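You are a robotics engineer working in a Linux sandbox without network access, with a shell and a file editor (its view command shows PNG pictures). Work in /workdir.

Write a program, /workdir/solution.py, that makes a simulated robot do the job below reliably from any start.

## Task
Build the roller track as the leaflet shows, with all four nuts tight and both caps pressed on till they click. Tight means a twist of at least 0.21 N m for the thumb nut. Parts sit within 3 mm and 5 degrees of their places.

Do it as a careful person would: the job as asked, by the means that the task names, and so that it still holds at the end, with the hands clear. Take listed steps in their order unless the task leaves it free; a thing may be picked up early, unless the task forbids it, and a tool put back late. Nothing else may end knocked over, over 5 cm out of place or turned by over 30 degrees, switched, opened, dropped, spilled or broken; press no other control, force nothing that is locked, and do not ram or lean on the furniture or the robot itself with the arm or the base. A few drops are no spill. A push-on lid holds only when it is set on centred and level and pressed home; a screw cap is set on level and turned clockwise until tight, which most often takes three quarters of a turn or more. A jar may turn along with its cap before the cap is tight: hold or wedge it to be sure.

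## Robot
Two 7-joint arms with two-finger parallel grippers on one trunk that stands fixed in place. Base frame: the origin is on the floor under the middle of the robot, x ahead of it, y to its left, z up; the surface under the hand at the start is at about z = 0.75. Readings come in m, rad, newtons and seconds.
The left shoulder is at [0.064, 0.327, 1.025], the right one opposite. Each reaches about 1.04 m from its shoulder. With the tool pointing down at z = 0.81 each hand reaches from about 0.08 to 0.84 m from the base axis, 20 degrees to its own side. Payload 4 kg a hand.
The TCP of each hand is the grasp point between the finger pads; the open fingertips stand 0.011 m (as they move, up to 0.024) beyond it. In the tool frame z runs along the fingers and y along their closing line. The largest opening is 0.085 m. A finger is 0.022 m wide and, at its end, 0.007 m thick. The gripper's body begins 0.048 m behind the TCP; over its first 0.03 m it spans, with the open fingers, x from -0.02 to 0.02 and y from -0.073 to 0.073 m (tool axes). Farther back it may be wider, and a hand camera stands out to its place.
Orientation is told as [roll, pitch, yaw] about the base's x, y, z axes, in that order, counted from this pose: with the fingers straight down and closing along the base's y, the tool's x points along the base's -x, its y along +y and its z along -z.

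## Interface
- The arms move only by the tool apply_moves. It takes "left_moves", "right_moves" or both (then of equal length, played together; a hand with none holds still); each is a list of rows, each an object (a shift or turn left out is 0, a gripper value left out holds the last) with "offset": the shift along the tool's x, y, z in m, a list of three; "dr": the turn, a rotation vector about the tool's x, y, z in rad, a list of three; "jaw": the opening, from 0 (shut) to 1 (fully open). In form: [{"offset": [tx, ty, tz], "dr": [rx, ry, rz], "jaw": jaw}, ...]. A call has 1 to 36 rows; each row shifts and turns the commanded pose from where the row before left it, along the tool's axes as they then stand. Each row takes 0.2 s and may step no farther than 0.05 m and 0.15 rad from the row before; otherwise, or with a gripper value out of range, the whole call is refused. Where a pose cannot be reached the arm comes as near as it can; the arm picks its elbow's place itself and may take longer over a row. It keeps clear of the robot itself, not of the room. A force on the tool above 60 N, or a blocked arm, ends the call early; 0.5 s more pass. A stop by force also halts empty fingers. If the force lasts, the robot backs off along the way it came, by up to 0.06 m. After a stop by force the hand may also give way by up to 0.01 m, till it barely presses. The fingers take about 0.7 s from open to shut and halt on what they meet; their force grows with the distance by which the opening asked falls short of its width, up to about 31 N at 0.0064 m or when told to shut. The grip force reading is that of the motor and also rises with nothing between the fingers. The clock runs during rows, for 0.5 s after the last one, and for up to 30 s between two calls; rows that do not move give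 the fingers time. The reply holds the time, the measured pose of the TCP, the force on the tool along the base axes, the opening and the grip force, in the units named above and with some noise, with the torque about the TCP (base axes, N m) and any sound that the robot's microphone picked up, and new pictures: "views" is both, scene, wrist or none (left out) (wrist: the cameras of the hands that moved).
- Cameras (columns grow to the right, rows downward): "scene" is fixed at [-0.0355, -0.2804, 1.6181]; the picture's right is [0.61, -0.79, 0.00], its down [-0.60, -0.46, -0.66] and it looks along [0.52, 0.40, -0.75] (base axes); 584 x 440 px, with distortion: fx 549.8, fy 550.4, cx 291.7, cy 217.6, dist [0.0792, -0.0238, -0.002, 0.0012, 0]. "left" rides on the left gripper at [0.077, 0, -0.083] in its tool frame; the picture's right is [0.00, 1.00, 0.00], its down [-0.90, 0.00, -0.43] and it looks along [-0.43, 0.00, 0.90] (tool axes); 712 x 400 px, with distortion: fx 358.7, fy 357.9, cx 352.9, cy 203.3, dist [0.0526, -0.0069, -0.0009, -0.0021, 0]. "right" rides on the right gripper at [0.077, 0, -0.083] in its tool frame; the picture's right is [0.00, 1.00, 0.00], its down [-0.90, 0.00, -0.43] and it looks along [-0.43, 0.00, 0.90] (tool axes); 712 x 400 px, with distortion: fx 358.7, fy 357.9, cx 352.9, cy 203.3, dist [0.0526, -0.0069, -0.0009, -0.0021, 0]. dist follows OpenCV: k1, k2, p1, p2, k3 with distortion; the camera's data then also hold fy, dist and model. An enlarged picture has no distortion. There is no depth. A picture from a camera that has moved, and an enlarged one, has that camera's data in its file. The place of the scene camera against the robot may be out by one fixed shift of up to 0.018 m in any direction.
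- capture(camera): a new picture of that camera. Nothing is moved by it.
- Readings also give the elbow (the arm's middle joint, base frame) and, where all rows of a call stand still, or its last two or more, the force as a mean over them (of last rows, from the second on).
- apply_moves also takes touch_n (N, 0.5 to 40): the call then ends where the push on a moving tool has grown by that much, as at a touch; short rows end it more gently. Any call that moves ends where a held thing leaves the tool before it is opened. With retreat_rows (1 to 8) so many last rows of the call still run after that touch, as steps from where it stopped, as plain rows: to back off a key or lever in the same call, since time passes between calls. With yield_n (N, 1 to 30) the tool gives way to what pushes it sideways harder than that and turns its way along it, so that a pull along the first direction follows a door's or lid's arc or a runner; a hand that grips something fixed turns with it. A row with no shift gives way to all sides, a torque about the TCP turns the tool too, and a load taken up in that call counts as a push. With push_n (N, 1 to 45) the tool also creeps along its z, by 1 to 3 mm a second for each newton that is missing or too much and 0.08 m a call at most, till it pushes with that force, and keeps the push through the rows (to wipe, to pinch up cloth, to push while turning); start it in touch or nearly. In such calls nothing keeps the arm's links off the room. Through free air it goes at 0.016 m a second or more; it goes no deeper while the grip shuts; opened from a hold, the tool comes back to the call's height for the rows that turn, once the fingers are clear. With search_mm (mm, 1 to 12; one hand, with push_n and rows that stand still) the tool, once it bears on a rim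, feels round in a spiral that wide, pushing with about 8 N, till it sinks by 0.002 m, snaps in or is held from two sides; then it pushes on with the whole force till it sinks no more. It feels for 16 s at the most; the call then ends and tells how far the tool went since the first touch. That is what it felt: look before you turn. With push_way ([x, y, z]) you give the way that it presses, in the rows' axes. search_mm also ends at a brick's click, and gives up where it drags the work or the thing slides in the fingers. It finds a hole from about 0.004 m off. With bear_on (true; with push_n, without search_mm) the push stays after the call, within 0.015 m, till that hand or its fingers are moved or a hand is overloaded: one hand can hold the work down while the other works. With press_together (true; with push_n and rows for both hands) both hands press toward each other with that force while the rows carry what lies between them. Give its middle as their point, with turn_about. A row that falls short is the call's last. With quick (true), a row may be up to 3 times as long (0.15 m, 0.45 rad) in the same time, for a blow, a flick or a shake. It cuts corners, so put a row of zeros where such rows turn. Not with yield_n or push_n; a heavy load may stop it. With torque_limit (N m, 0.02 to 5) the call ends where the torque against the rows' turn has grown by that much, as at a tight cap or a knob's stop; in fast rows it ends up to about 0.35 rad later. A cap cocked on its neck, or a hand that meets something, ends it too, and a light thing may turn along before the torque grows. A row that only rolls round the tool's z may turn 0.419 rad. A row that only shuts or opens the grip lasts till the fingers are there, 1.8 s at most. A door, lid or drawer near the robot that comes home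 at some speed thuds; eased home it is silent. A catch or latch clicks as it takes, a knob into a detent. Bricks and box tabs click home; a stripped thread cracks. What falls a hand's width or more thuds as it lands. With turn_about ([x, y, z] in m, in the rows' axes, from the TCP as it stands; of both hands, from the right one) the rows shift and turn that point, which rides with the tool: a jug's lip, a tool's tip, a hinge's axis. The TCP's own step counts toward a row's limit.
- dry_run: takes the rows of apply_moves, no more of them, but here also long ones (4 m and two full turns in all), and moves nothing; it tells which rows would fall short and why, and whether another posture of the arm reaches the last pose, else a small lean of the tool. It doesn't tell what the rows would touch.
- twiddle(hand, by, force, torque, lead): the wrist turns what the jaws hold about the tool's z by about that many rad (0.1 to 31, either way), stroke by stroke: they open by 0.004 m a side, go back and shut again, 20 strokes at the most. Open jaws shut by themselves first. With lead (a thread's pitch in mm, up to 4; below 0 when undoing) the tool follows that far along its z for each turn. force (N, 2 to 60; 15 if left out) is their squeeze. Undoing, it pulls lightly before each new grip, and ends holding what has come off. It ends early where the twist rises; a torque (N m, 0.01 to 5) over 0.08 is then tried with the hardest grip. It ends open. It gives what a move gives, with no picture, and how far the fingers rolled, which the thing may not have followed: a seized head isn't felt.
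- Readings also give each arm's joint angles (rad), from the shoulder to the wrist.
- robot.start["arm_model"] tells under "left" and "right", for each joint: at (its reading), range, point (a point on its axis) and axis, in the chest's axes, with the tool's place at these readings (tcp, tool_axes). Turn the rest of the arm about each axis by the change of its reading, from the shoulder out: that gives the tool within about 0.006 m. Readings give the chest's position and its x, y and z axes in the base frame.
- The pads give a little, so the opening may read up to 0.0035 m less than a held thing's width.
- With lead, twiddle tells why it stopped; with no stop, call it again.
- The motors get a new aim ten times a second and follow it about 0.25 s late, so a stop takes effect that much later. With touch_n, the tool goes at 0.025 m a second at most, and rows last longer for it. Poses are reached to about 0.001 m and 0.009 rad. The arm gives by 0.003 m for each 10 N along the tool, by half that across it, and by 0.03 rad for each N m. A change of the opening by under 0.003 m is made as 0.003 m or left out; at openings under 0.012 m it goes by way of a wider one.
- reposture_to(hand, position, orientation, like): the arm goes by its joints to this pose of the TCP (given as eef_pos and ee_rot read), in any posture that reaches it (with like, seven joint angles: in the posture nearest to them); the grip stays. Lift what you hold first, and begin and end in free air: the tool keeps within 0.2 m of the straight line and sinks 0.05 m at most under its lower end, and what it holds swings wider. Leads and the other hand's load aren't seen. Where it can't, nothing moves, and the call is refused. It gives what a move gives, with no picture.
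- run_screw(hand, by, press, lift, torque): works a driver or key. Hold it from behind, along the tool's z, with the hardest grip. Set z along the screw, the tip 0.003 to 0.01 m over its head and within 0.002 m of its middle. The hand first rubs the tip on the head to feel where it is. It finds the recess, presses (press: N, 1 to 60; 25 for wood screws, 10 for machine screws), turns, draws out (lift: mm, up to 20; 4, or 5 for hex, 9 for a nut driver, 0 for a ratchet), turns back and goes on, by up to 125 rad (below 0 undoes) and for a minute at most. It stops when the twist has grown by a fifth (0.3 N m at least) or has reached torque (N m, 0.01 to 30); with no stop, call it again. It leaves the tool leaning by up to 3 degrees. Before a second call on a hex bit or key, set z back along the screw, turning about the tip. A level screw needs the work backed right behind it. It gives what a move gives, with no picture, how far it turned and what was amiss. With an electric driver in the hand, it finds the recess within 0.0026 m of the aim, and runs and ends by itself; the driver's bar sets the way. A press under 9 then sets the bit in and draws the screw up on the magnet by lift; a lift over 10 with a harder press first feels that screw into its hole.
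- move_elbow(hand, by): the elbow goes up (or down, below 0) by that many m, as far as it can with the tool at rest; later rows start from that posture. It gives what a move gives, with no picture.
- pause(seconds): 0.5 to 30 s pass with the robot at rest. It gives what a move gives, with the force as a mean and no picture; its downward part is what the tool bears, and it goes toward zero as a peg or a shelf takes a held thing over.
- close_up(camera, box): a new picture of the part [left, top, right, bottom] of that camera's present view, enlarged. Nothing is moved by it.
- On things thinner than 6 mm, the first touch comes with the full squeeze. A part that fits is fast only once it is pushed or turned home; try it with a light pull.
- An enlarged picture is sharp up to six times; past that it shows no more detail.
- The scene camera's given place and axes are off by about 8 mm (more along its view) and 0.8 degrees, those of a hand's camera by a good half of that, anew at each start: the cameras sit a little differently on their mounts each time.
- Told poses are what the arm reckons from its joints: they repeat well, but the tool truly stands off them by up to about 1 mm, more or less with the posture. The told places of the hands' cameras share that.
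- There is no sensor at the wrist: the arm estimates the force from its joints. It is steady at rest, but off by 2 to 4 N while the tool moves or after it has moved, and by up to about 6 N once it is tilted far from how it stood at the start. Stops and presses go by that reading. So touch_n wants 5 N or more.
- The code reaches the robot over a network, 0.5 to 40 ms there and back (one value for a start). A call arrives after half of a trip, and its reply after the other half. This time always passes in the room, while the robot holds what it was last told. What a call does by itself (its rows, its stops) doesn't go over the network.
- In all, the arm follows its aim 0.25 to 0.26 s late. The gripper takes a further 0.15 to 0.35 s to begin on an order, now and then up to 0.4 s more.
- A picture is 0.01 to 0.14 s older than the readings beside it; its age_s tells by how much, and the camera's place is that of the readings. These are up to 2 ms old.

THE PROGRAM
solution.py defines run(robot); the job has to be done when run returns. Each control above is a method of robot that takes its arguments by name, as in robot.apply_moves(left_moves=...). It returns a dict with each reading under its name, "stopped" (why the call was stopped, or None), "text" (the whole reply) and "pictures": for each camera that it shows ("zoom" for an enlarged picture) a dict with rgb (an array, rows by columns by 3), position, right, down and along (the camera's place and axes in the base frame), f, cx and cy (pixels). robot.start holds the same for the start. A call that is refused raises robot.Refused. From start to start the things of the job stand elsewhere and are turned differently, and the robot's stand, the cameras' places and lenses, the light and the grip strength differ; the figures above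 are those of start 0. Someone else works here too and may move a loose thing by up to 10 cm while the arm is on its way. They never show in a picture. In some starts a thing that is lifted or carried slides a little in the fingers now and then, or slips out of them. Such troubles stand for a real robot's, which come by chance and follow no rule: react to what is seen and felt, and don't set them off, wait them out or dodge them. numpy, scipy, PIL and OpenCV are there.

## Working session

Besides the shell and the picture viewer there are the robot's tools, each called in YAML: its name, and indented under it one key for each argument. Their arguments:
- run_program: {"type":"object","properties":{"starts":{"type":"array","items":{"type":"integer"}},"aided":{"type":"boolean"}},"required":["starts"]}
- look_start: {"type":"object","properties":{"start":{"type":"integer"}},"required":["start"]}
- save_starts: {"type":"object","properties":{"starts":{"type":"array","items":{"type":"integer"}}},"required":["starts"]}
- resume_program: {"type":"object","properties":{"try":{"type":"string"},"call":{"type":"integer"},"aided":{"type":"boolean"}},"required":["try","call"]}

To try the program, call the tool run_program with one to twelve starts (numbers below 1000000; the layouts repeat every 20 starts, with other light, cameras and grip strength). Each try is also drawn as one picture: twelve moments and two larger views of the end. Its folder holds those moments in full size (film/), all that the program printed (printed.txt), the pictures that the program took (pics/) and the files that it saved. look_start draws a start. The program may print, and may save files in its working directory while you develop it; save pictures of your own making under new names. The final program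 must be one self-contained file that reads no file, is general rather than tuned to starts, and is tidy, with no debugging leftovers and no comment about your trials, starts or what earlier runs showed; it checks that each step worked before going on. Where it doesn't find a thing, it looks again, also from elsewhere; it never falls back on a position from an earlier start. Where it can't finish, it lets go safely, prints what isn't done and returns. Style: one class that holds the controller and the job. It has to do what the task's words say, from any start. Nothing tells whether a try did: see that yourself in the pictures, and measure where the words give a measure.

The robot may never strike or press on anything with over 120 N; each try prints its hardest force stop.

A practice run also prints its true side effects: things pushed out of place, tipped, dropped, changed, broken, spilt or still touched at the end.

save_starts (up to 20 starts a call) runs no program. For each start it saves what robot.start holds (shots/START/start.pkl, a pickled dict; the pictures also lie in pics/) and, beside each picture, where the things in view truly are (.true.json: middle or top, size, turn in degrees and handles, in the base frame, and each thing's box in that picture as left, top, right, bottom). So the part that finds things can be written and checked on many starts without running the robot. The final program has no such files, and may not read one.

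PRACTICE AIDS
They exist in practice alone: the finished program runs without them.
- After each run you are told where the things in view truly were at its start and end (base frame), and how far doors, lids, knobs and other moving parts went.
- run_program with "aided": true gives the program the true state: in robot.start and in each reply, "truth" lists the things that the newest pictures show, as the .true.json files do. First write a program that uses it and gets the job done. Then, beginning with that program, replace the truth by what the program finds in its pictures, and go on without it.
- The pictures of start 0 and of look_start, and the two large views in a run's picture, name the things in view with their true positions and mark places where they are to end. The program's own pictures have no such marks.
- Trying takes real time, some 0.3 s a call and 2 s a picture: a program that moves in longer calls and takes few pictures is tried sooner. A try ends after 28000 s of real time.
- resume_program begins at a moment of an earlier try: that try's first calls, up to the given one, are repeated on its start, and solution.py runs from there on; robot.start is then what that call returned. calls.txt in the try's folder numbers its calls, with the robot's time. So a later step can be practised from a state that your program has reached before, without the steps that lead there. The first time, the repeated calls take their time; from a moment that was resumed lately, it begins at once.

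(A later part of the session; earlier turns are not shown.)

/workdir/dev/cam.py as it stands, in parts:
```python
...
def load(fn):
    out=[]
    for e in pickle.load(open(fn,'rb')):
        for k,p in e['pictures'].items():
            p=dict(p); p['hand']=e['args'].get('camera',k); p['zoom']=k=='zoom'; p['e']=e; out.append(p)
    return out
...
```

View /tmp/a.png

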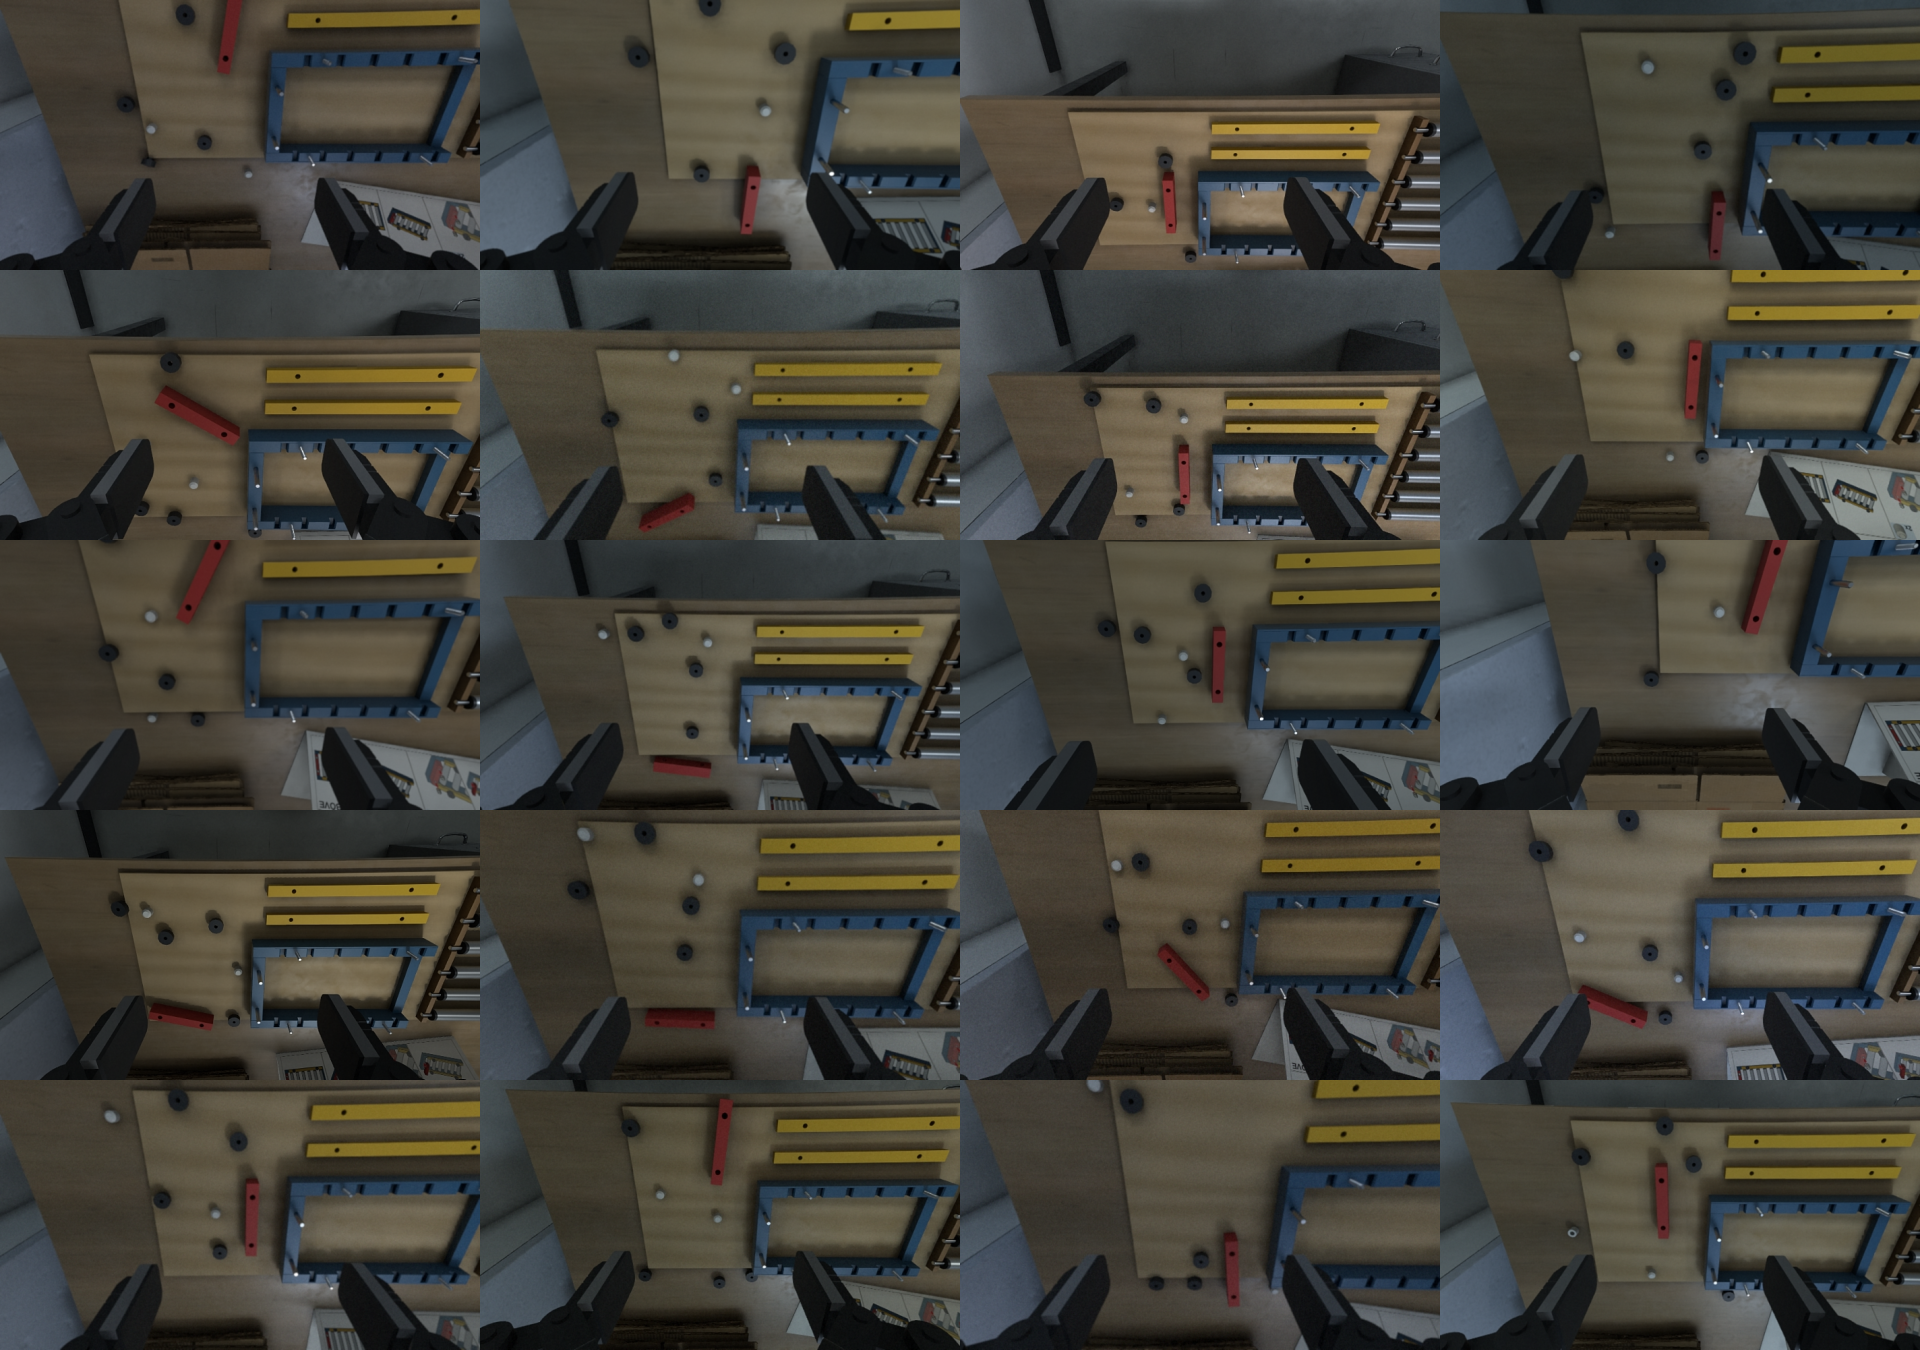

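```bash
cd /workdir && ls && cat dev/core.py && cat dev/cam.py
```

```text
dev
pics
runs
shots
solution.py
start0
import numpy as np, cv2, pickle, time
from scipy.spatial.transform import Rotation as Rot
np.set_printoptions(precision=4, suppress=True, linewidth=200)
R0 = np.diag([-1., 1., -1.]); UP = np.array([0, 0, 1.])
SIDE = {'left': 1, 'right': -1}
def rot(v): return Rot.from_rotvec(v).as_matrix()
def unit(v): return v / np.linalg.norm(v)
def wrap(a): return (a + np.pi) % (2 * np.pi) - np.pi
def tool(yaw, lean=(0, 0)):
    return rot([-lean[1], lean[0], 0]) @ rot([0, 0, yaw]) @ R0
def split(R):
    ax = np.cross(UP, -R[:, 2]); s = np.linalg.norm(ax)
    v = ax / max(s, 1e-9) * np.arctan2(s, -R[2, 2])
    F = rot(-v) @ R @ R0
    return np.arctan2(F[1, 0], F[0, 0]), np.array([v[1], -v[0]])
class B:
    def __init__(s, robot):
        s.r = robot; s.last = robot.start; s.log = []; s.n = 0
        s.truth = robot.start.get('truth')
    def call(s, name, **k):
        t = time.time(); s.n += 1
        r = getattr(s.r, name)(**k)
        if 'left_eef_pos' in r: s.last = r
        if r.get('truth'): s.truth = r['truth']
        if r.get('pictures'):
            s.log.append({**{a: b for a, b in s.last.items() if a not in ('pictures', 'arm_model')}, 'truth': r.get('truth'), 'pictures': r['pictures'], 'call': name, 'args': k})
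        s.dt = time.time() - t
        return r
    def pose(s, h):
        return np.array(s.last[h + '_eef_pos']), Rot.from_euler('xyz', s.last[h + '_ee_rot']).as_matrix() @ R0
    def azim(s, h, p, R):
        w = p - 0.3095 * R[:, 2]
        return np.arctan2(w[1] - 0.33 * SIDE[h], w[0] - 0.06)
    def yaw(s, h):
        p, R = s.pose(h); y, lean = split(R)
        g = s.azim(h, p, R) + SIDE[h] * (np.pi - s.last[h + '_joint angles'][6])
        return g + wrap(y - g), lean
    def rows(s, h, p1, y1, l1, step, jaw=None):
        p, R = s.pose(h); y, l = s.yaw(h)
        n = max(1, int(np.ceil(max(np.linalg.norm(p1 - p) / step, (abs(y1 - y) + np.linalg.norm(l1 - l)) / 0.14))))
        out = []
        for i in range(1, n + 1):
            Rn = tool(y + (y1 - y) * i / n, l + (l1 - l) * i / n)
            row = {'offset': (R.T @ (p1 - p) / n).tolist(), 'dr': Rot.from_matrix(R.T @ Rn).as_rotvec().tolist()}
            if jaw is not None: row['jaw'] = jaw / 0.085
            out.append(row); R = Rn
        return out
    def go(s, h, p1, yaw=None, lean=None, step=0.04, jaw=None, show=True, still=0, **k):
        y, l = s.yaw(h)
        if yaw is not None: y, l = yaw, np.zeros(2)
        if lean is not None: l = np.array(lean, float)
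        p1 = np.array(p1, float)
        rows = s.rows(h, p1, y, l, step, jaw) + [{}] * still
        while rows:
            r = s.call('apply_moves', **{h + '_moves': rows[:36]}, **k); rows = rows[36:]
            if r['stopped']: break
        if show: s.show(h, p1, tool(y, l), r)
        return r
    def show(s, h, p1=None, R1=None, r=None):
        p, R = s.pose(h); L = s.last
        e = '' if p1 is None else f'e{np.round((p - p1) * 1000, 1)}{np.round(Rot.from_matrix(R @ R1.T).as_rotvec() * 1000).astype(int)}'
        print(f"#{s.n} t{L['time']} {h[0]} {p} {e} F{L[h + '_force']} Mz{L[h + '_moment'][2]} w{L[h + '_width']} g{L[h + '_grasp_force']} q7 {L[h + '_joint angles'][6]} {s.extra(r)}")
    def extra(s, r):
        if r is None: return ''
        return ' | '.join(l for l in r['text'].split('\n') if not l.startswith(('left_', 'right_', 'time', 'chest')) and 'joints allow' not in l) + (' STOP ' + str(r['stopped']) if r['stopped'] else '')
    def jaw(s, h, w, show=True):
        r = s.call('apply_moves', **{h + '_moves': [{'jaw': float(np.clip(w / 0.085, 0, 1))}]})
        if show: s.show(h, r=r)
        return r
    def pic(s, h): return s.call('capture', camera=h)['pictures'][h]
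    def zoom(s, h, box): return s.call('close_up', camera=h, box=[int(b) for b in box])['pictures']['zoom']
    def save(s, name='log.pkl'): pickle.dump(s.log, open(name, 'wb'))
    def things(s, name): return [t for t in s.truth if t['name'] == name]
    def home(s, h):
        k = SIDE[h]
        r = s.call('reposture_to', hand=h, position=[0.38, 0.36 * k, 1.03], orientation=[0, 0, 1.0 * k], like=[-0.8, 0.5, -1.3, 1.8, 0.5, 1.4, 1.8])
        s.show(h, r=r); print(s.last[h + '_joint angles'], s.last[h + '_elbow'])
import numpy as np, cv2, pickle
from scipy.spatial.transform import Rotation as Rot
from scipy.optimize import least_squares
from scipy.ndimage import map_coordinates
np.set_printoptions(precision=4, suppress=True, linewidth=200)
def axes(p):
    R=np.column_stack([p['right'],p['down'],p['along']]); u,_,v=np.linalg.svd(R); return u@v
def campose(p,d):
    R=axes(p); return p['position']+R@d[:3], R@Rot.from_rotvec(d[3:6]).as_matrix()
def proj(p,P,d=np.zeros(6)):
    C,R=campose(p,d); q=(np.asarray(P,float)-C)@R
    x=q[...,0]/q[...,2]; y=q[...,1]/q[...,2]
    if 'dist' in p:
        k1,k2,p1,p2,k3=p['dist']; r2=np.minimum(x*x+y*y,2.5); s=1+k1*r2+k2*r2**2+k3*r2**3
        x,y=x*s+2*p1*x*y+p2*(r2+2*x*x), y*s+p1*(r2+2*y*y)+2*p2*x*y
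    k=1+(d[6] if len(d)>6 else 0)
    return np.stack([p['f']*k*x+p['cx'],p.get('fy',p['f'])*k*y+p['cy']],-1)
def load(fn):
    out=[]
    for e in pickle.load(open(fn,'rb')):
        for k,p in e['pictures'].items():
            p=dict(p); p['hand']=e['args'].get('camera',k); p['zoom']=k=='zoom'; p['e']=e; out.append(p)
    return out
def sample(img,uv):
    return cv2.remap(img,uv[...,0].astype('f4'),uv[...,1].astype('f4'),cv2.INTER_LINEAR)
def hidden(C,P,boxes,eps=0.0007):
    h=np.zeros(len(P),bool); D=C-P
    D=np.where(np.abs(D)<1e-9,1e-9,D)
    for lo,hi in boxes:
        a=(np.array(lo)+eps-P)/D; b=(np.array(hi)-eps-P)/D
        t0=np.minimum(a,b).max(1); t1=np.maximum(a,b).min(1)
        h|=(t1>np.maximum(t0,0))&(t0<1)
    return h
```

```bash
cd /workdir && cat dev/geo.py && cat dev/e5.py && ls runs && cat shots/0/pics/000_scene.true.json | head -c 3500
```

```text
from cam import *
import sys
pics=load('/workdir/runs/005_start0/log.pkl')+load('/workdir/runs/004_start0/log.pkl')
F=np.array([0.51,0.125,0])
G=dict(W=.097,L1=.165,L2=.165,H=.797,w=.076,br=.141,bl0=.1445,bl1=.1625,Hl=.779,y0=-.110,pitch=.05,sw=.0045,cw=.0065,tw=.094,sd=.787,
       sx=.085,sy0=-.085,sy1=.115,sr=.003,st=.823,px=.045,py=-.153,pr=.004,pt=.837,Z=.761)
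def model(g):
    g=type('g',(),g); E=[]; B=[]; cy=[]; disc=[]
    Z=g.Z
    for s in (-1,1):
        E+=[((s*g.W,-g.L1,g.H),(s*g.W,g.L2,g.H),'sil',(s,0,0),(0,0,1)),((s*g.W,-g.L1,Z),(s*g.W,g.L2,Z),'sil',(s,0,0),(0,0,-1)),
            ((s*g.w,-g.br,Z),(s*g.w,g.bl0,Z),'sil',(-s,0,0),(0,0,-1)),((s*g.w,g.L2,g.H),(s*g.W,g.L2,g.H),'sil',(0,1,0),(0,0,1)),((s*g.w,g.L2,Z),(s*g.W,g.L2,Z),'sil',(0,1,0),(0,0,-1))]
        ys=[-g.br]
        for k in range(6):
            y=g.y0+k*g.pitch; ys+=[y-g.cw,y+g.cw]
            for t in (-1,1):
                E.append(((s*g.w,y+t*g.cw,g.H),(s*g.tw,y+t*g.cw,g.H),'in',(0,0,1),(0,0,1)))
                E.append(((s*g.w,y+t*g.sw,g.sd),(s*g.w,y+t*g.sw,g.H-.004),'in',(-s,0,0),(-s,0,0)))
            E.append(((s*g.w,y-g.sw,g.sd),(s*g.w,y+g.sw,g.sd),'in',(0,0,1),(0,0,1)))
            E.append(((s*g.tw,y-g.sw,g.H),(s*g.tw,y+g.sw,g.H),'in',(0,0,1),(0,0,1)))
        ys.append(g.L2)
        for k in range(7):
            E.append(((s*g.w,ys[2*k],g.H),(s*g.w,ys[2*k+1],g.H),'sil',(-s,0,0),(0,0,1)))
            B.append(((min(s*g.w,s*g.W),ys[2*k],Z),(max(s*g.w,s*g.W),ys[2*k+1],g.H)))
        B.append(((min(s*g.w,s*g.W),-g.L1,Z),(max(s*g.w,s*g.W),g.L2,g.sd)))
        B.append(((min(s*g.tw,s*g.W),-g.L1,Z),(max(s*g.tw,s*g.W),g.L2,g.H)))
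        cy+=[((s*g.sx,g.sy0),g.sr,g.H+.004,g.st-.004),((s*g.sx,g.sy1),g.sr,g.H+.004,g.st-.004),((s*g.px,g.py),g.pr,g.H+.004,g.pt-.004)]
    E+=[((-g.W,-g.L1,g.H),(g.W,-g.L1,g.H),'sil',(0,-1,0),(0,0,1)),((-g.W,-g.L1,Z),(g.W,-g.L1,Z),'sil',(0,-1,0),(0,0,-1)),
        ((-g.w,-g.br,g.H),(g.w,-g.br,g.H),'sil',(0,1,0),(0,0,1)),((-g.w,-g.br,Z),(g.w,-g.br,Z),'sil',(0,1,0),(0,0,-1))]
    for y,s in ((g.bl0,-1),(g.bl1,1)):
        E+=[((-g.w,y,g.Hl),(g.w,y,g.Hl),'sil',(0,s,0),(0,0,1)),((-g.w,y,Z),(g.w,y,Z),'sil',(0,s,0),(0,0,-1))]
    B+=[((-g.W,-g.L1,Z),(g.W,-g.br,g.H)),((-g.w,g.bl0,Z),(g.w,g.bl1,g.Hl))]
    return E,B,cy
NS=None
def points(g,C):
    global NS
    E,B,cy=model(g); P=[];T=[];V=[]
    if NS is None: NS=[max(3,int(np.linalg.norm(np.subtract(e[0],e[1]))/.006)) for e in E]
    for (a,b,k,n1,n2),n in zip(E,NS):
        a=np.array(a);b=np.array(b); t=(np.arange(n)+1)/(n+1); p=a+t[:,None]*(b-a); P.append(p); T.append(np.tile((b-a)/np.linalg.norm(b-a),(n,1)))
        V.append((np.dot(C-a,n1)>.002 or np.dot(C-a,n2)>.002)*np.ones(n,bool))
    for c,r,z0,z1 in cy:
        d=np.array(c)-C[:2]; d/=np.linalg.norm(d); n=np.array([-d[1],d[0]])
        for s in (-1,1):
            z=np.linspace(z0,z1,8); P.append(np.column_stack([np.tile(c+s*r*n,(8,1)),z])); T.append(np.tile([0,0,1.],(8,1))); V.append(np.ones(8,bool)*(np.linalg.norm(np.array(c)-C[:2])>.05))
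    return np.vstack(P),np.vstack(T),np.concatenate(V),B
def measure(p,g,d,rng):
    C=campose(p,d)[0]-F; P,T,V,B=points(g,C); V&=~hidden(C,P,B)
    V&=((P-C)@p['along'])>.05
    uv=proj(p,P+F,d); t=proj(p,P+F+T*1e-4,d)-uv; t/=np.linalg.norm(t,axis=1)[:,None]+1e-12; n=np.column_stack([-t[:,1],t[:,0]])
    h,w=p['rgb'].shape[:2]; V&=(uv[:,0]>6)&(uv[:,0]<w-6)&(uv[:,1]>6)&(uv[:,1]<h-6)
    i=np.flatnonzero(V)
    if not len(i): return i,uv[i],n[i]
    r=max(2,rng*p['f']/np.median((P[i]-C)@p['along'])); s=np.arange(-r,r+.01,.25)
    img=cv2.GaussianBlur(p['rgb'].astype('f4'),(0,0),.7)
    prof=np.mean([sample(img,uv[i,None]+s[None,:,None]*n[i,None]+k*t[i,None]) for k in (-2,-1,0,1,2)],0)
    gr=np.linalg.norm(prof[:,4:]-prof[:,:-4],axis=2); j=gr.argmax(1); ok=(j>0)&(j<gr.shape[1]-1)&(gr.max(1)>4)
    wt=np.clip(gr-.7*gr.max(1,keepdims=True),0,None)*(np.abs(np.arange(gr.shape[1])-j[:,None])<=4); o=(wt*s[2:-2]).sum(1)/(wt.sum(1)+1e-9)
    return i[ok],(uv[i]+o[:,None]*n[i])[ok],n[i][ok]
keys=[k for k in G if k not in('st','pt')]
D={'left':np.array([-1.6,4,5,-5,9.5,1,0])/1000,'right':np.array([.8,-1,-10,-4.5,5.4,2,0])/1000}
if __name__=='__main__':
    for it,rng in enumerate([.002,.002,.002,.002,.0015,.0012,.001,.001,.0008,.0008,.0008,.0008]):
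        M=[(p,)+measure(p,G,D[p['hand']],rng) for p in pics]; M=[m for m in M if len(m[1])>40]
        ks=keys if it>=2 else []
        def res(x,split=False):
            g={**G,**dict(zip(ks,x[14:]))}; out=[]
            for p,i,uv,n in M:
                d=x[:7] if p['hand']=='left' else x[7:14]; C=campose(p,d)[0]-F; P=points(g,C)[0][i]
                out.append(((proj(p,P+F,d)-uv)*n).sum(1)/p['f']*((P-C)@p['along'])*1000)
            return out if split else np.concatenate(out)
        x=np.r_[D['left'],D['right'],[G[k] for k in ks]]; r=res(x); J=np.column_stack([(res(x+1e-5*e)-r)/1e-5 for e in np.eye(len(x))]); dx=0*x
        for _ in range(10):
            w=1/(1+((r+J@dx)/(rng*300))**2); dx=-np.linalg.solve(J.T@(J*w[:,None])+np.eye(len(x))*1e4,J.T@(w*r))
        x=x+dx
        D={'left':x[:7],'right':x[7:14]}; G.update(zip(ks,x[14:])); print(it,np.median(np.abs(res(x))).round(3),len(r),(x[:14]*1000).round(1),flush=True)
    print({k:round(float(v)*1000,2) for k,v in G.items()})
    print([(m[0]['hand'][0]+('z' if m[0]['zoom'] else ''),round(float(np.median(np.abs(r))),2)) for m,r in zip(M,res(x,True))])
    pickle.dump((G,D),open('/tmp/geo.pkl','wb'))
def run(robot):
    print('wall', time.strftime('%X'))
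    b = B(robot); H = np.pi / 2; h = 'right'
    def T(n): return [(t['centre'], t['yaw'], t['tilt']) for t in b.things(n)]
    f = np.array(b.things('track frame')[0]['centre']); f[2] = 0
    st = b.things('end stop')[0]; caps = [np.array(t['centre']) for t in b.things('peg cap')]; nuts = sorted(b.things('thumb nut'), key=lambda t: -t['centre'][2])
    b.go('left', [0.38, 0.40, 1.05], 0.8, show=False)
    c = np.array(st['centre']); y = np.radians(st['yaw'] + 90); y = -0.1 - (-0.1 - y) % np.pi
    b.go(h, c + [0, 0, 0.12], y, jaw=0.04, show=False); b.pic(h)
    b.go(h, c + [0, 0, 0.016], y, step=0.02); b.jaw(h, 0)
    b.go(h, c + [0, 0, 0.14], y, show=False); b.pic(h)
    t = f + [0, -0.153, 0.798 + 0.015 + 0.016]
    b.go(h, t + [0, 0, 0.07], 0, show=False); b.go(h, t + [0, 0, 0.043], 0, step=0.01); b.pic(h)
    b.go(h, t + [0, 0, -0.003], 0, step=0.004, touch_n=8); b.jaw(h, 0.034, False); b.go(h, t + [0, 0, 0.07], 0, show=False); b.pic(h); print(T('end stop'))
    for k, c in enumerate(caps):
        b.go(h, [c[0], c[1], 0.9], -0.8, jaw=0.034, show=False); b.pic(h)
        b.go(h, c + [0, 0, 0.019], -0.8, step=0.02); b.jaw(h, 0)
        b.go(h, [c[0], c[1], 0.9], -0.8, show=False); b.pic(h)
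        t = f + [0.045 * (2 * k - 1), -0.153, 0.837 + 0.027]
        b.go(h, t + [0, 0, 0.03], 0, show=False); b.go(h, t + [0, 0, 0.003], 0, step=0.01); b.pic(h); print(T('peg cap'))
        if k == 0:
            for i in range(9): b.go(h, t + [0, 0, -0.002 * i], 0, step=0.002, still=2)
        else:
            r = b.call('apply_moves', right_moves=[{}] * 6, push_n=35, search_mm=3); b.show(h, r=r)
        b.pic(h); print(T('peg cap'))
        b.jaw(h, 0.034); b.go(h, t + [0, 0, 0.05], 0, show=False); b.pic(h); print(T('peg cap'))
    n = nuts[0]; c = np.array(n['centre']); y = -1.0 + (np.radians(n['yaw']) + 1.0 + np.pi / 12) % (np.pi / 6) - np.pi / 12 + np.pi / 12
    b.go(h, [c[0], c[1], 0.9], y, jaw=0.045, show=False)
    b.go(h, c + [0, 0, 0.019], y, step=0.02); b.jaw(h, 0)
    b.go(h, [c[0], c[1], 0.9], y, show=False)
    t = f + [-0.085, -0.085, 0.824 + 0.027]
    b.go(h, t + [0, 0, 0.03], -0.2, show=False); b.go(h, t + [0.0015, 0.0015, 0.003], -0.2, step=0.01)
    r = b.call('apply_moves', right_moves=[{}] * 6, push_n=8, search_mm=3); b.show(h, r=r); b.pic(h); print(T('thumb nut'))
    for i in range(4):
        r = b.call('apply_moves', right_moves=[{'dr': [0, 0, np.pi / 8]}] * 8, torque_limit=0.3); b.show(h, r=r); print(b.dt)
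        r = b.call('apply_moves', right_moves=[{'jaw': 0.036 / 0.085}] + [{'dr': [0, 0, -np.pi / 8]}] * 8 + [{'offset': [0, 0, 0.0005]}, {'jaw': 0}]); b.show(h, r=r); print(b.dt)
    b.pic(h); print(T('thumb nut'))
    r = b.call('twiddle', hand=h, by=1.5, lead=1.0, torque=0.3); b.show(h, r=r)
    r = b.call('twiddle', hand=h, by=1.0, lead=1.0, torque=0.3); b.show(h, r=r)
    b.go(h, t + [0, 0, 0.06], show=False); b.pic(h); print(T('thumb nut'), T('track frame'))
    t = f + [0.0865, 0.015, 0.80]
    b.go(h, t + [0, 0, 0.1], -H, jaw=0.04, show=False); b.go(h, t, -H); b.jaw(h, 0)
    b.go(h, t + [0, -0.06, 0], -H, step=0.005); b.jaw(h, 0.04, False); b.go(h, t + [0, -0.06, 0.15], -H, show=False)
    b.save(); print('wall', time.strftime('%X'))
002_start2
003_start4
004_start0
005_start0
006_start0
007_start0
008_start13
008_start8
{"time_s": 0.0, "things": [{"name": "track frame", "centre": [0.51, 0.125, 0.797], "size": [0.33, 0.194, 0.079], "yaw": -90.0, "tilt": 0, "foot_top_z": [0.758, 0.837], "box": [200, 163, 398, 317]}, {"name": "steel roller", "centre": [0.32, 0.425, 0.774], "size": [0.025, 0.025, 0.184], "yaw": 0.0, "tilt": 90, "foot_top_z": [0.762, 0.786], "box": [87, 202, 153, 247]}, {"name": "steel roller", "centre": [0.374, 0.425, 0.774], "size": [0.025, 0.025, 0.184], "yaw": 0.0, "tilt": 90, "foot_top_z": [0.762, 0.786], "box": [107, 187, 172, 230]}, {"name": "steel roller", "centre": [0.428, 0.425, 0.774], "size": [0.025, 0.025, 0.184], "yaw": 0.0, "tilt": 90, "foot_top_z": [0.762, 0.786], "box": [127, 171, 192, 214]}, {"name": "steel roller", "centre": [0.482, 0.425, 0.774], "size": [0.025, 0.025, 0.184], "yaw": 0.0, "tilt": 90, "foot_top_z": [0.762, 0.786], "box": [145, 158, 210, 197]}, {"name": "steel roller", "centre": [0.536, 0.425, 0.774], "size": [0.025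, 0.025, 0.184], "yaw": 0.0, "tilt": 90, "foot_top_z": [0.762, 0.786], "box": [163, 144, 227, 183]}, {"name": "steel roller", "centre": [0.59, 0.425, 0.774], "size": [0.025, 0.025, 0.184], "yaw": 0.0, "tilt": 90, "foot_top_z": [0.762, 0.786], "box": [180, 131, 243, 168]}, {"name": "guide rail", "centre": [0.37, 0.13, 0.765], "size": [0.29, 0.019, 0.014], "yaw": -90.0, "tilt": 0, "foot_top_z": [0.758, 0.772], "box": [188, 242, 318, 331]}, {"name": "guide rail", "centre": [0.318, 0.13, 0.765], "size": [0.29, 0.019, 0.014], "yaw": -90.0, "tilt": 0, "foot_top_z": [0.758, 0.772], "box": [169, 259, 300, 354]}, {"name": "end stop", "centre": [0.378, -0.102, 0.773], "size": [0.02, 0.136, 0.03], "yaw": -101.0, "tilt": 0, "foot_top_z": [0.758, 0.788], "box": [326, 315, 393, 383]}, {"name": "thumb nut", "centre": [0.363, -0.17, 0.766], "size": [0.028, 0.027, 0.016], "yaw": 109.0, "tilt": 0, "foot_top_z": [0.758, 0.774], "box": [382, 370, 400, 390]}, {"name": "thumb nut", "centre": [0.626, -0.27, 0.762], "size": [0.028, 0.027, 0.016], "yaw": -45.0, "tilt": 48, "foot_top_z": [0.744, 0.78], "box": [508, 292, 526, 308]}, {"name": "peg cap", "centre": [0.657, -0.069, 0.758], "size": [0.016, 0.016, 0.016], "yaw": 140.0, "tilt": 0, "foot_top_z": [0.75, 0.766], "box": [417, 233, 427, 243]}, {"name": "thumb nut", "centre": [0.579, -0.155, 0.766], "size": [0.028, 0.027, 0.016], "yaw": 29.0, "tilt": 0, "foot_top_z": [0.758, 0.774], "box": [436, 276, 453, 292]}, {"name": "thumb nut", "centre": [0.506, -0.291, 0.758], "size": [0.028, 0.027, 0.016], "yaw": 33.0, "tilt": 0, "foot_top_z": [0.75, 0.766], "box": [490, 349, 509, 365]}, {"name": "peg cap", "centre": [0.551, -0.252, 0.766], "size": [0.016, 0.016, 0.016], "yaw": 159.0, "tilt": 0, "foot_top_z": [0.758, 0.774], "box": [483, 318, 495, 331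]}]}
```

View /workdir/start0/pics/000_scene.png

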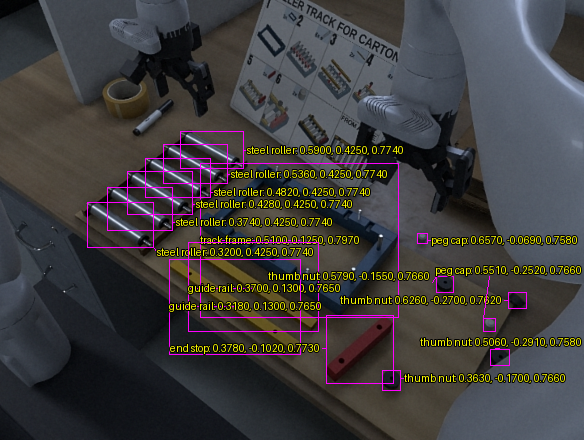

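```bash
cd /workdir && cat dev/mont.py && ls runs/00[4-8]*/pics | head -150 | tr '\n' ' ' && python3 -c "
import pickle
s=pickle.load(open('shots/3/start.pkl','rb'))
print(s.keys())
print({k:v for k,v in s['pictures']['scene'].items() if k!='rgb'})
print(s['arm_model'])
print(s['text'])
"
```

```text
import sys,cv2,numpy as np
def mont(ims,cols,out,gain=1.0,size=None):
    if size is None: size=(max(i.shape[1] for i in ims),max(i.shape[0] for i in ims))
    o=[]
    for i in ims:
        s=min(size[0]/i.shape[1],size[1]/i.shape[0])
        if abs(s-1)>.02: i=cv2.resize(i,None,fx=s,fy=s,interpolation=cv2.INTER_AREA if s<1 else cv2.INTER_CUBIC)
        c=np.zeros((size[1],size[0],3),'uint8'); i=i[:size[1],:size[0]]; c[:i.shape[0],:i.shape[1]]=i; o.append(c)
    while len(o)%cols: o.append(np.zeros_like(o[0]))
    g=np.vstack([np.hstack(o[k:k+cols]) for k in range(0,len(o),cols)])
    cv2.imwrite(out,np.clip(g*gain,0,255).astype('uint8'))
if __name__=='__main__':
    cols=int(sys.argv[1]); gain=float(sys.argv[2]); ims=[]
    for f in sys.argv[3:]:
        i=cv2.imread(f); cv2.putText(i,f.split('/')[-1][:-4],(3,14),0,.5,(0,255,0),1); ims.append(i)
    mont(ims,cols,'/tmp/a.png',gain)
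runs/004_start0/pics: 000_left.json 000_left.png 000_right.json 000_right.png 000_scene.json 000_scene.png 003_right.json 003_right.png 006_right.json 006_right.png 008_right.json 008_right.png 010_right.json 010_right.png 013_right.json 013_right.png 015_right.json 015_right.png 017_right.json 017_right.png 020_right.json 020_right.png 022_right.json 022_right.png 024_right.json 024_right.png 025_zoom.json 025_zoom.png 028_left.json 028_left.png 030_left.json 030_left.png 032_left.json 032_left.png  runs/005_start0/pics: 000_left.json 000_left.png 000_right.json 000_right.png 000_scene.json 000_scene.png 005_right.json 005_right.png 006_zoom.json 006_zoom.png 009_right.json 009_right.png 010_zoom.json 010_zoom.png 014_right.json 014_right.png 015_zoom.json 015_zoom.png 018_right.json 018_right.png 019_zoom.json 019_zoom.png 023_right.json 023_right.png 024_zoom.json 024_zoom.png 027_right.json 027_right.png 028_zoom.json 028_zoom.png 032_right.json 032_right.png 033_zoom.json 033_zoom.png 037_right.json 037_right.png 038_zoom.json 038_zoom.png 041_right.json 041_right.png 042_zoom.json 042_zoom.png 046_right.json 046_right.png 047_zoom.json 047_zoom.png 052_left.json 052_left.png 053_zoom.json 053_zoom.png 056_left.json 056_left.png 057_zoom.json 057_zoom.png 061_left.json 061_left.png 062_zoom.json 062_zoom.png 065_left.json 065_left.png 066_zoom.json 066_zoom.png 070_left.json 070_left.png 071_zoom.json 071_zoom.png 074_left.json 074_left.png 075_zoom.json 075_zoom.png 079_left.json 079_left.png 080_zoom.json 080_zoom.png 086_left.json 086_left.png 088_left.json 088_left.png 090_left.json 090_left.png 092_left.json 092_left.png 095_left.json 095_left.png 097_left.json 097_left.png 099_left.json 099_left.png  runs/006_start0/pics: 000_left.json 000_left.png 000_right.json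 000_right.png 000_scene.json 000_scene.png 015_left.json 015_left.png 020_left.json 020_left.png 080_left.json 080_left.png 085_left.json 085_left.png 087_left.json 087_left.png 093_left.json 093_left.png 097_left.json 097_left.png 102_left.json 102_left.png 104_left.json dict_keys(['stopped', 'text', 'time', 'left_eef_pos', 'left_ee_rot', 'left_force', 'left_moment', 'left_width', 'left_grasp_force', 'left_joint angles', 'left_elbow', 'right_eef_pos', 'right_ee_rot', 'right_force', 'right_moment', 'right_width', 'right_grasp_force', 'right_joint angles', 'right_elbow', 'chest position', 'chest axes', 'pictures', 'arm_model'])
{'position': array([0.5051, 0.7365, 1.5691]), 'right': array([-0.9803, -0.1974,  0.    ]), 'down': array([-0.1518,  0.7537, -0.6395]), 'along': array([ 0.1262, -0.6269, -0.7688]), 'f': 439.6, 'cx': 291.7, 'cy': 217.6, 'fy': 440.1, 'dist': array([ 0.0792, -0.0238, -0.002 ,  0.0012,  0.    ]), 'model': 'radial', 'age_s': 0.034}
{'left': {'at': [-0.20333, 0.20892, -0.67474, 1.57219, 0.13195, 1.40674, 2.66006], 'range': [[-3.05433, 3.05433], [-2.19911, 2.19911], [-3.05433, 3.05433], [0.03491, 2.53073], [-3.05433, 3.05433], [-2.04204, 2.04204], [-3.05433, 3.05433]], 'point': [[0.06, 0.33, -0.1284], [0.0589, 0.3353, 0.0], [0.1004, 0.3503, 0.2058], [0.1403, 0.3535, 0.4124], [0.3197, 0.2524, 0.3792], [0.4122, 0.2038, 0.3619], [0.4121, 0.2037, 0.1944]], 'axis': [[0.0, 0.0, -1.0], [-0.2019, 0.9794, 0.0], [0.2032, 0.0419, 0.9782], [0.4408, 0.8882, -0.1296], [0.874, -0.4576, -0.1634], [0.4639, 0.8859, 0.0003], [0.0, 0.0003, -1.0]], 'slides': [False, False, False, False, False, False, False], 'tcp': [0.4121, 0.2037, 0.0524], 'tool_axes': [[-1.0, 0.0008, 0.0], [0.0008, 1.0, 0.0003], [0.0, 0.0003, -1.0]]}, 'right': {'at': [-0.19059, 0.51156, -0.77213, 1.43728, 0.35814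, 1.33535, 2.54068], 'range': [[-3.05433, 3.05433], [-2.19911, 2.19911], [-3.05433, 3.05433], [0.03491, 2.53073], [-3.05433, 3.05433], [-2.04204, 2.04204], [-3.05433, 3.05433]], 'point': [[0.06, -0.33, -0.1284], [0.059, -0.3353, 0.0], [0.1589, -0.3611, 0.1834], [0.2571, -0.3754, 0.3691], [0.4215, -0.2557, 0.323], [0.5065, -0.1974, 0.2985], [0.5066, -0.197, 0.131]], 'axis': [[0.0, 0.0, 1.0], [0.1895, 0.9819, 0.0], [-0.4807, 0.0928, -0.872], [-0.4615, 0.8188, 0.3415], [-0.803, -0.5492, 0.2315], [-0.5644, 0.8255, 0.0005], [-0.0013, -0.0015, 1.0]], 'slides': [False, False, False, False, False, False, False], 'tcp': [0.5068, -0.1967, -0.011], 'tool_axes': [[-1.0, 0.0012, -0.0013], [0.0012, 1.0, 0.0015], [0.0013, 0.0015, -1.0]]}}
time: 0.0
left_eef_pos: [0.4122, 0.2036, 1.0772]
left_ee_rot: [0.0, 0.0, -0.002]
left_force: [0.0, 0.0, 0.0]
left_moment: [0.0, 0.0, 0.0]
left_width: 0.0853
left_grasp_force: 0.0
left_joint angles: [-0.202, 0.209, -0.675, 1.573, 0.133, 1.407, 2.66]
left_elbow: [0.1399, 0.353, 1.4371]
right_eef_pos: [0.5066, -0.1969, 1.0136]
right_ee_rot: [0.002, -0.001, -0.002]
right_force: [0.0, 0.0, 0.0]
right_moment: [0.0, 0.0, 0.0]
right_width: 0.0853
right_grasp_force: 0.0
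right_joint angles: [-0.19, 0.511, -0.771, 1.436, 0.358, 1.335, 2.541]
right_elbow: [0.2571, -0.3749, 1.3941]
chest position: [0.0, -0.0, 1.0248]
chest axes: [[1.0, -0.0002, 0.0], [0.0002, 1.0, 0.0], [0.0, 0.0, 1.0]]
```

```bash
cd /workdir && ls runs/006_start0/pics/*.png runs/007_start0/pics/*.png runs/008_start8/pics/*.png | tr '\n' ' '; python3 dev/mont.py 2 1.6 runs/004_start0/pics/003_right.png runs/004_start0/pics/008_right.png runs/004_start0/pics/028_left.png runs/006_start0/pics/020_left.png runs/006_start0/pics/087_left.png runs/006_start0/pics/093_left.png
```

```text
runs/006_start0/pics/000_left.png runs/006_start0/pics/000_right.png runs/006_start0/pics/000_scene.png runs/006_start0/pics/015_left.png runs/006_start0/pics/020_left.png runs/006_start0/pics/080_left.png runs/006_start0/pics/085_left.png runs/006_start0/pics/087_left.png runs/006_start0/pics/093_left.png runs/006_start0/pics/097_left.png runs/006_start0/pics/102_left.png runs/006_start0/pics/104_left.png runs/006_start0/pics/110_left.png runs/006_start0/pics/114_left.png runs/006_start0/pics/119_left.png runs/007_start0/pics/123_right.png runs/007_start0/pics/168_right.png runs/007_start0/pics/171_right.png runs/007_start0/pics/174_right.png runs/007_start0/pics/175_zoom.png runs/007_start0/pics/177_right.png runs/007_start0/pics/180_right.png runs/007_start0/pics/183_right.png runs/007_start0/pics/186_right.png runs/007_start0/pics/188_right.png runs/007_start0/pics/191_right.png runs/008_start8/pics/000_left.png runs/008_start8/pics/000_right.png runs/008_start8/pics/000_scene.png runs/008_start8/pics/003_right.png runs/008_start8/pics/008_right.png runs/008_start8/pics/012_right.png runs/008_start8/pics/017_right.png runs/008_start8/pics/019_right.png runs/008_start8/pics/024_right.png runs/008_start8/pics/027_right.png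 runs/008_start8/pics/039_right.png runs/008_start8/pics/043_right.png runs/008_start8/pics/045_right.png runs/008_start8/pics/050_right.png runs/008_start8/pics/054_right.png runs/008_start8/pics/057_right.png runs/008_start8/pics/060_right.png runs/008_start8/pics/071_right.png runs/008_start8/pics/084_right.png runs/008_start8/pics/090_right.png 
```

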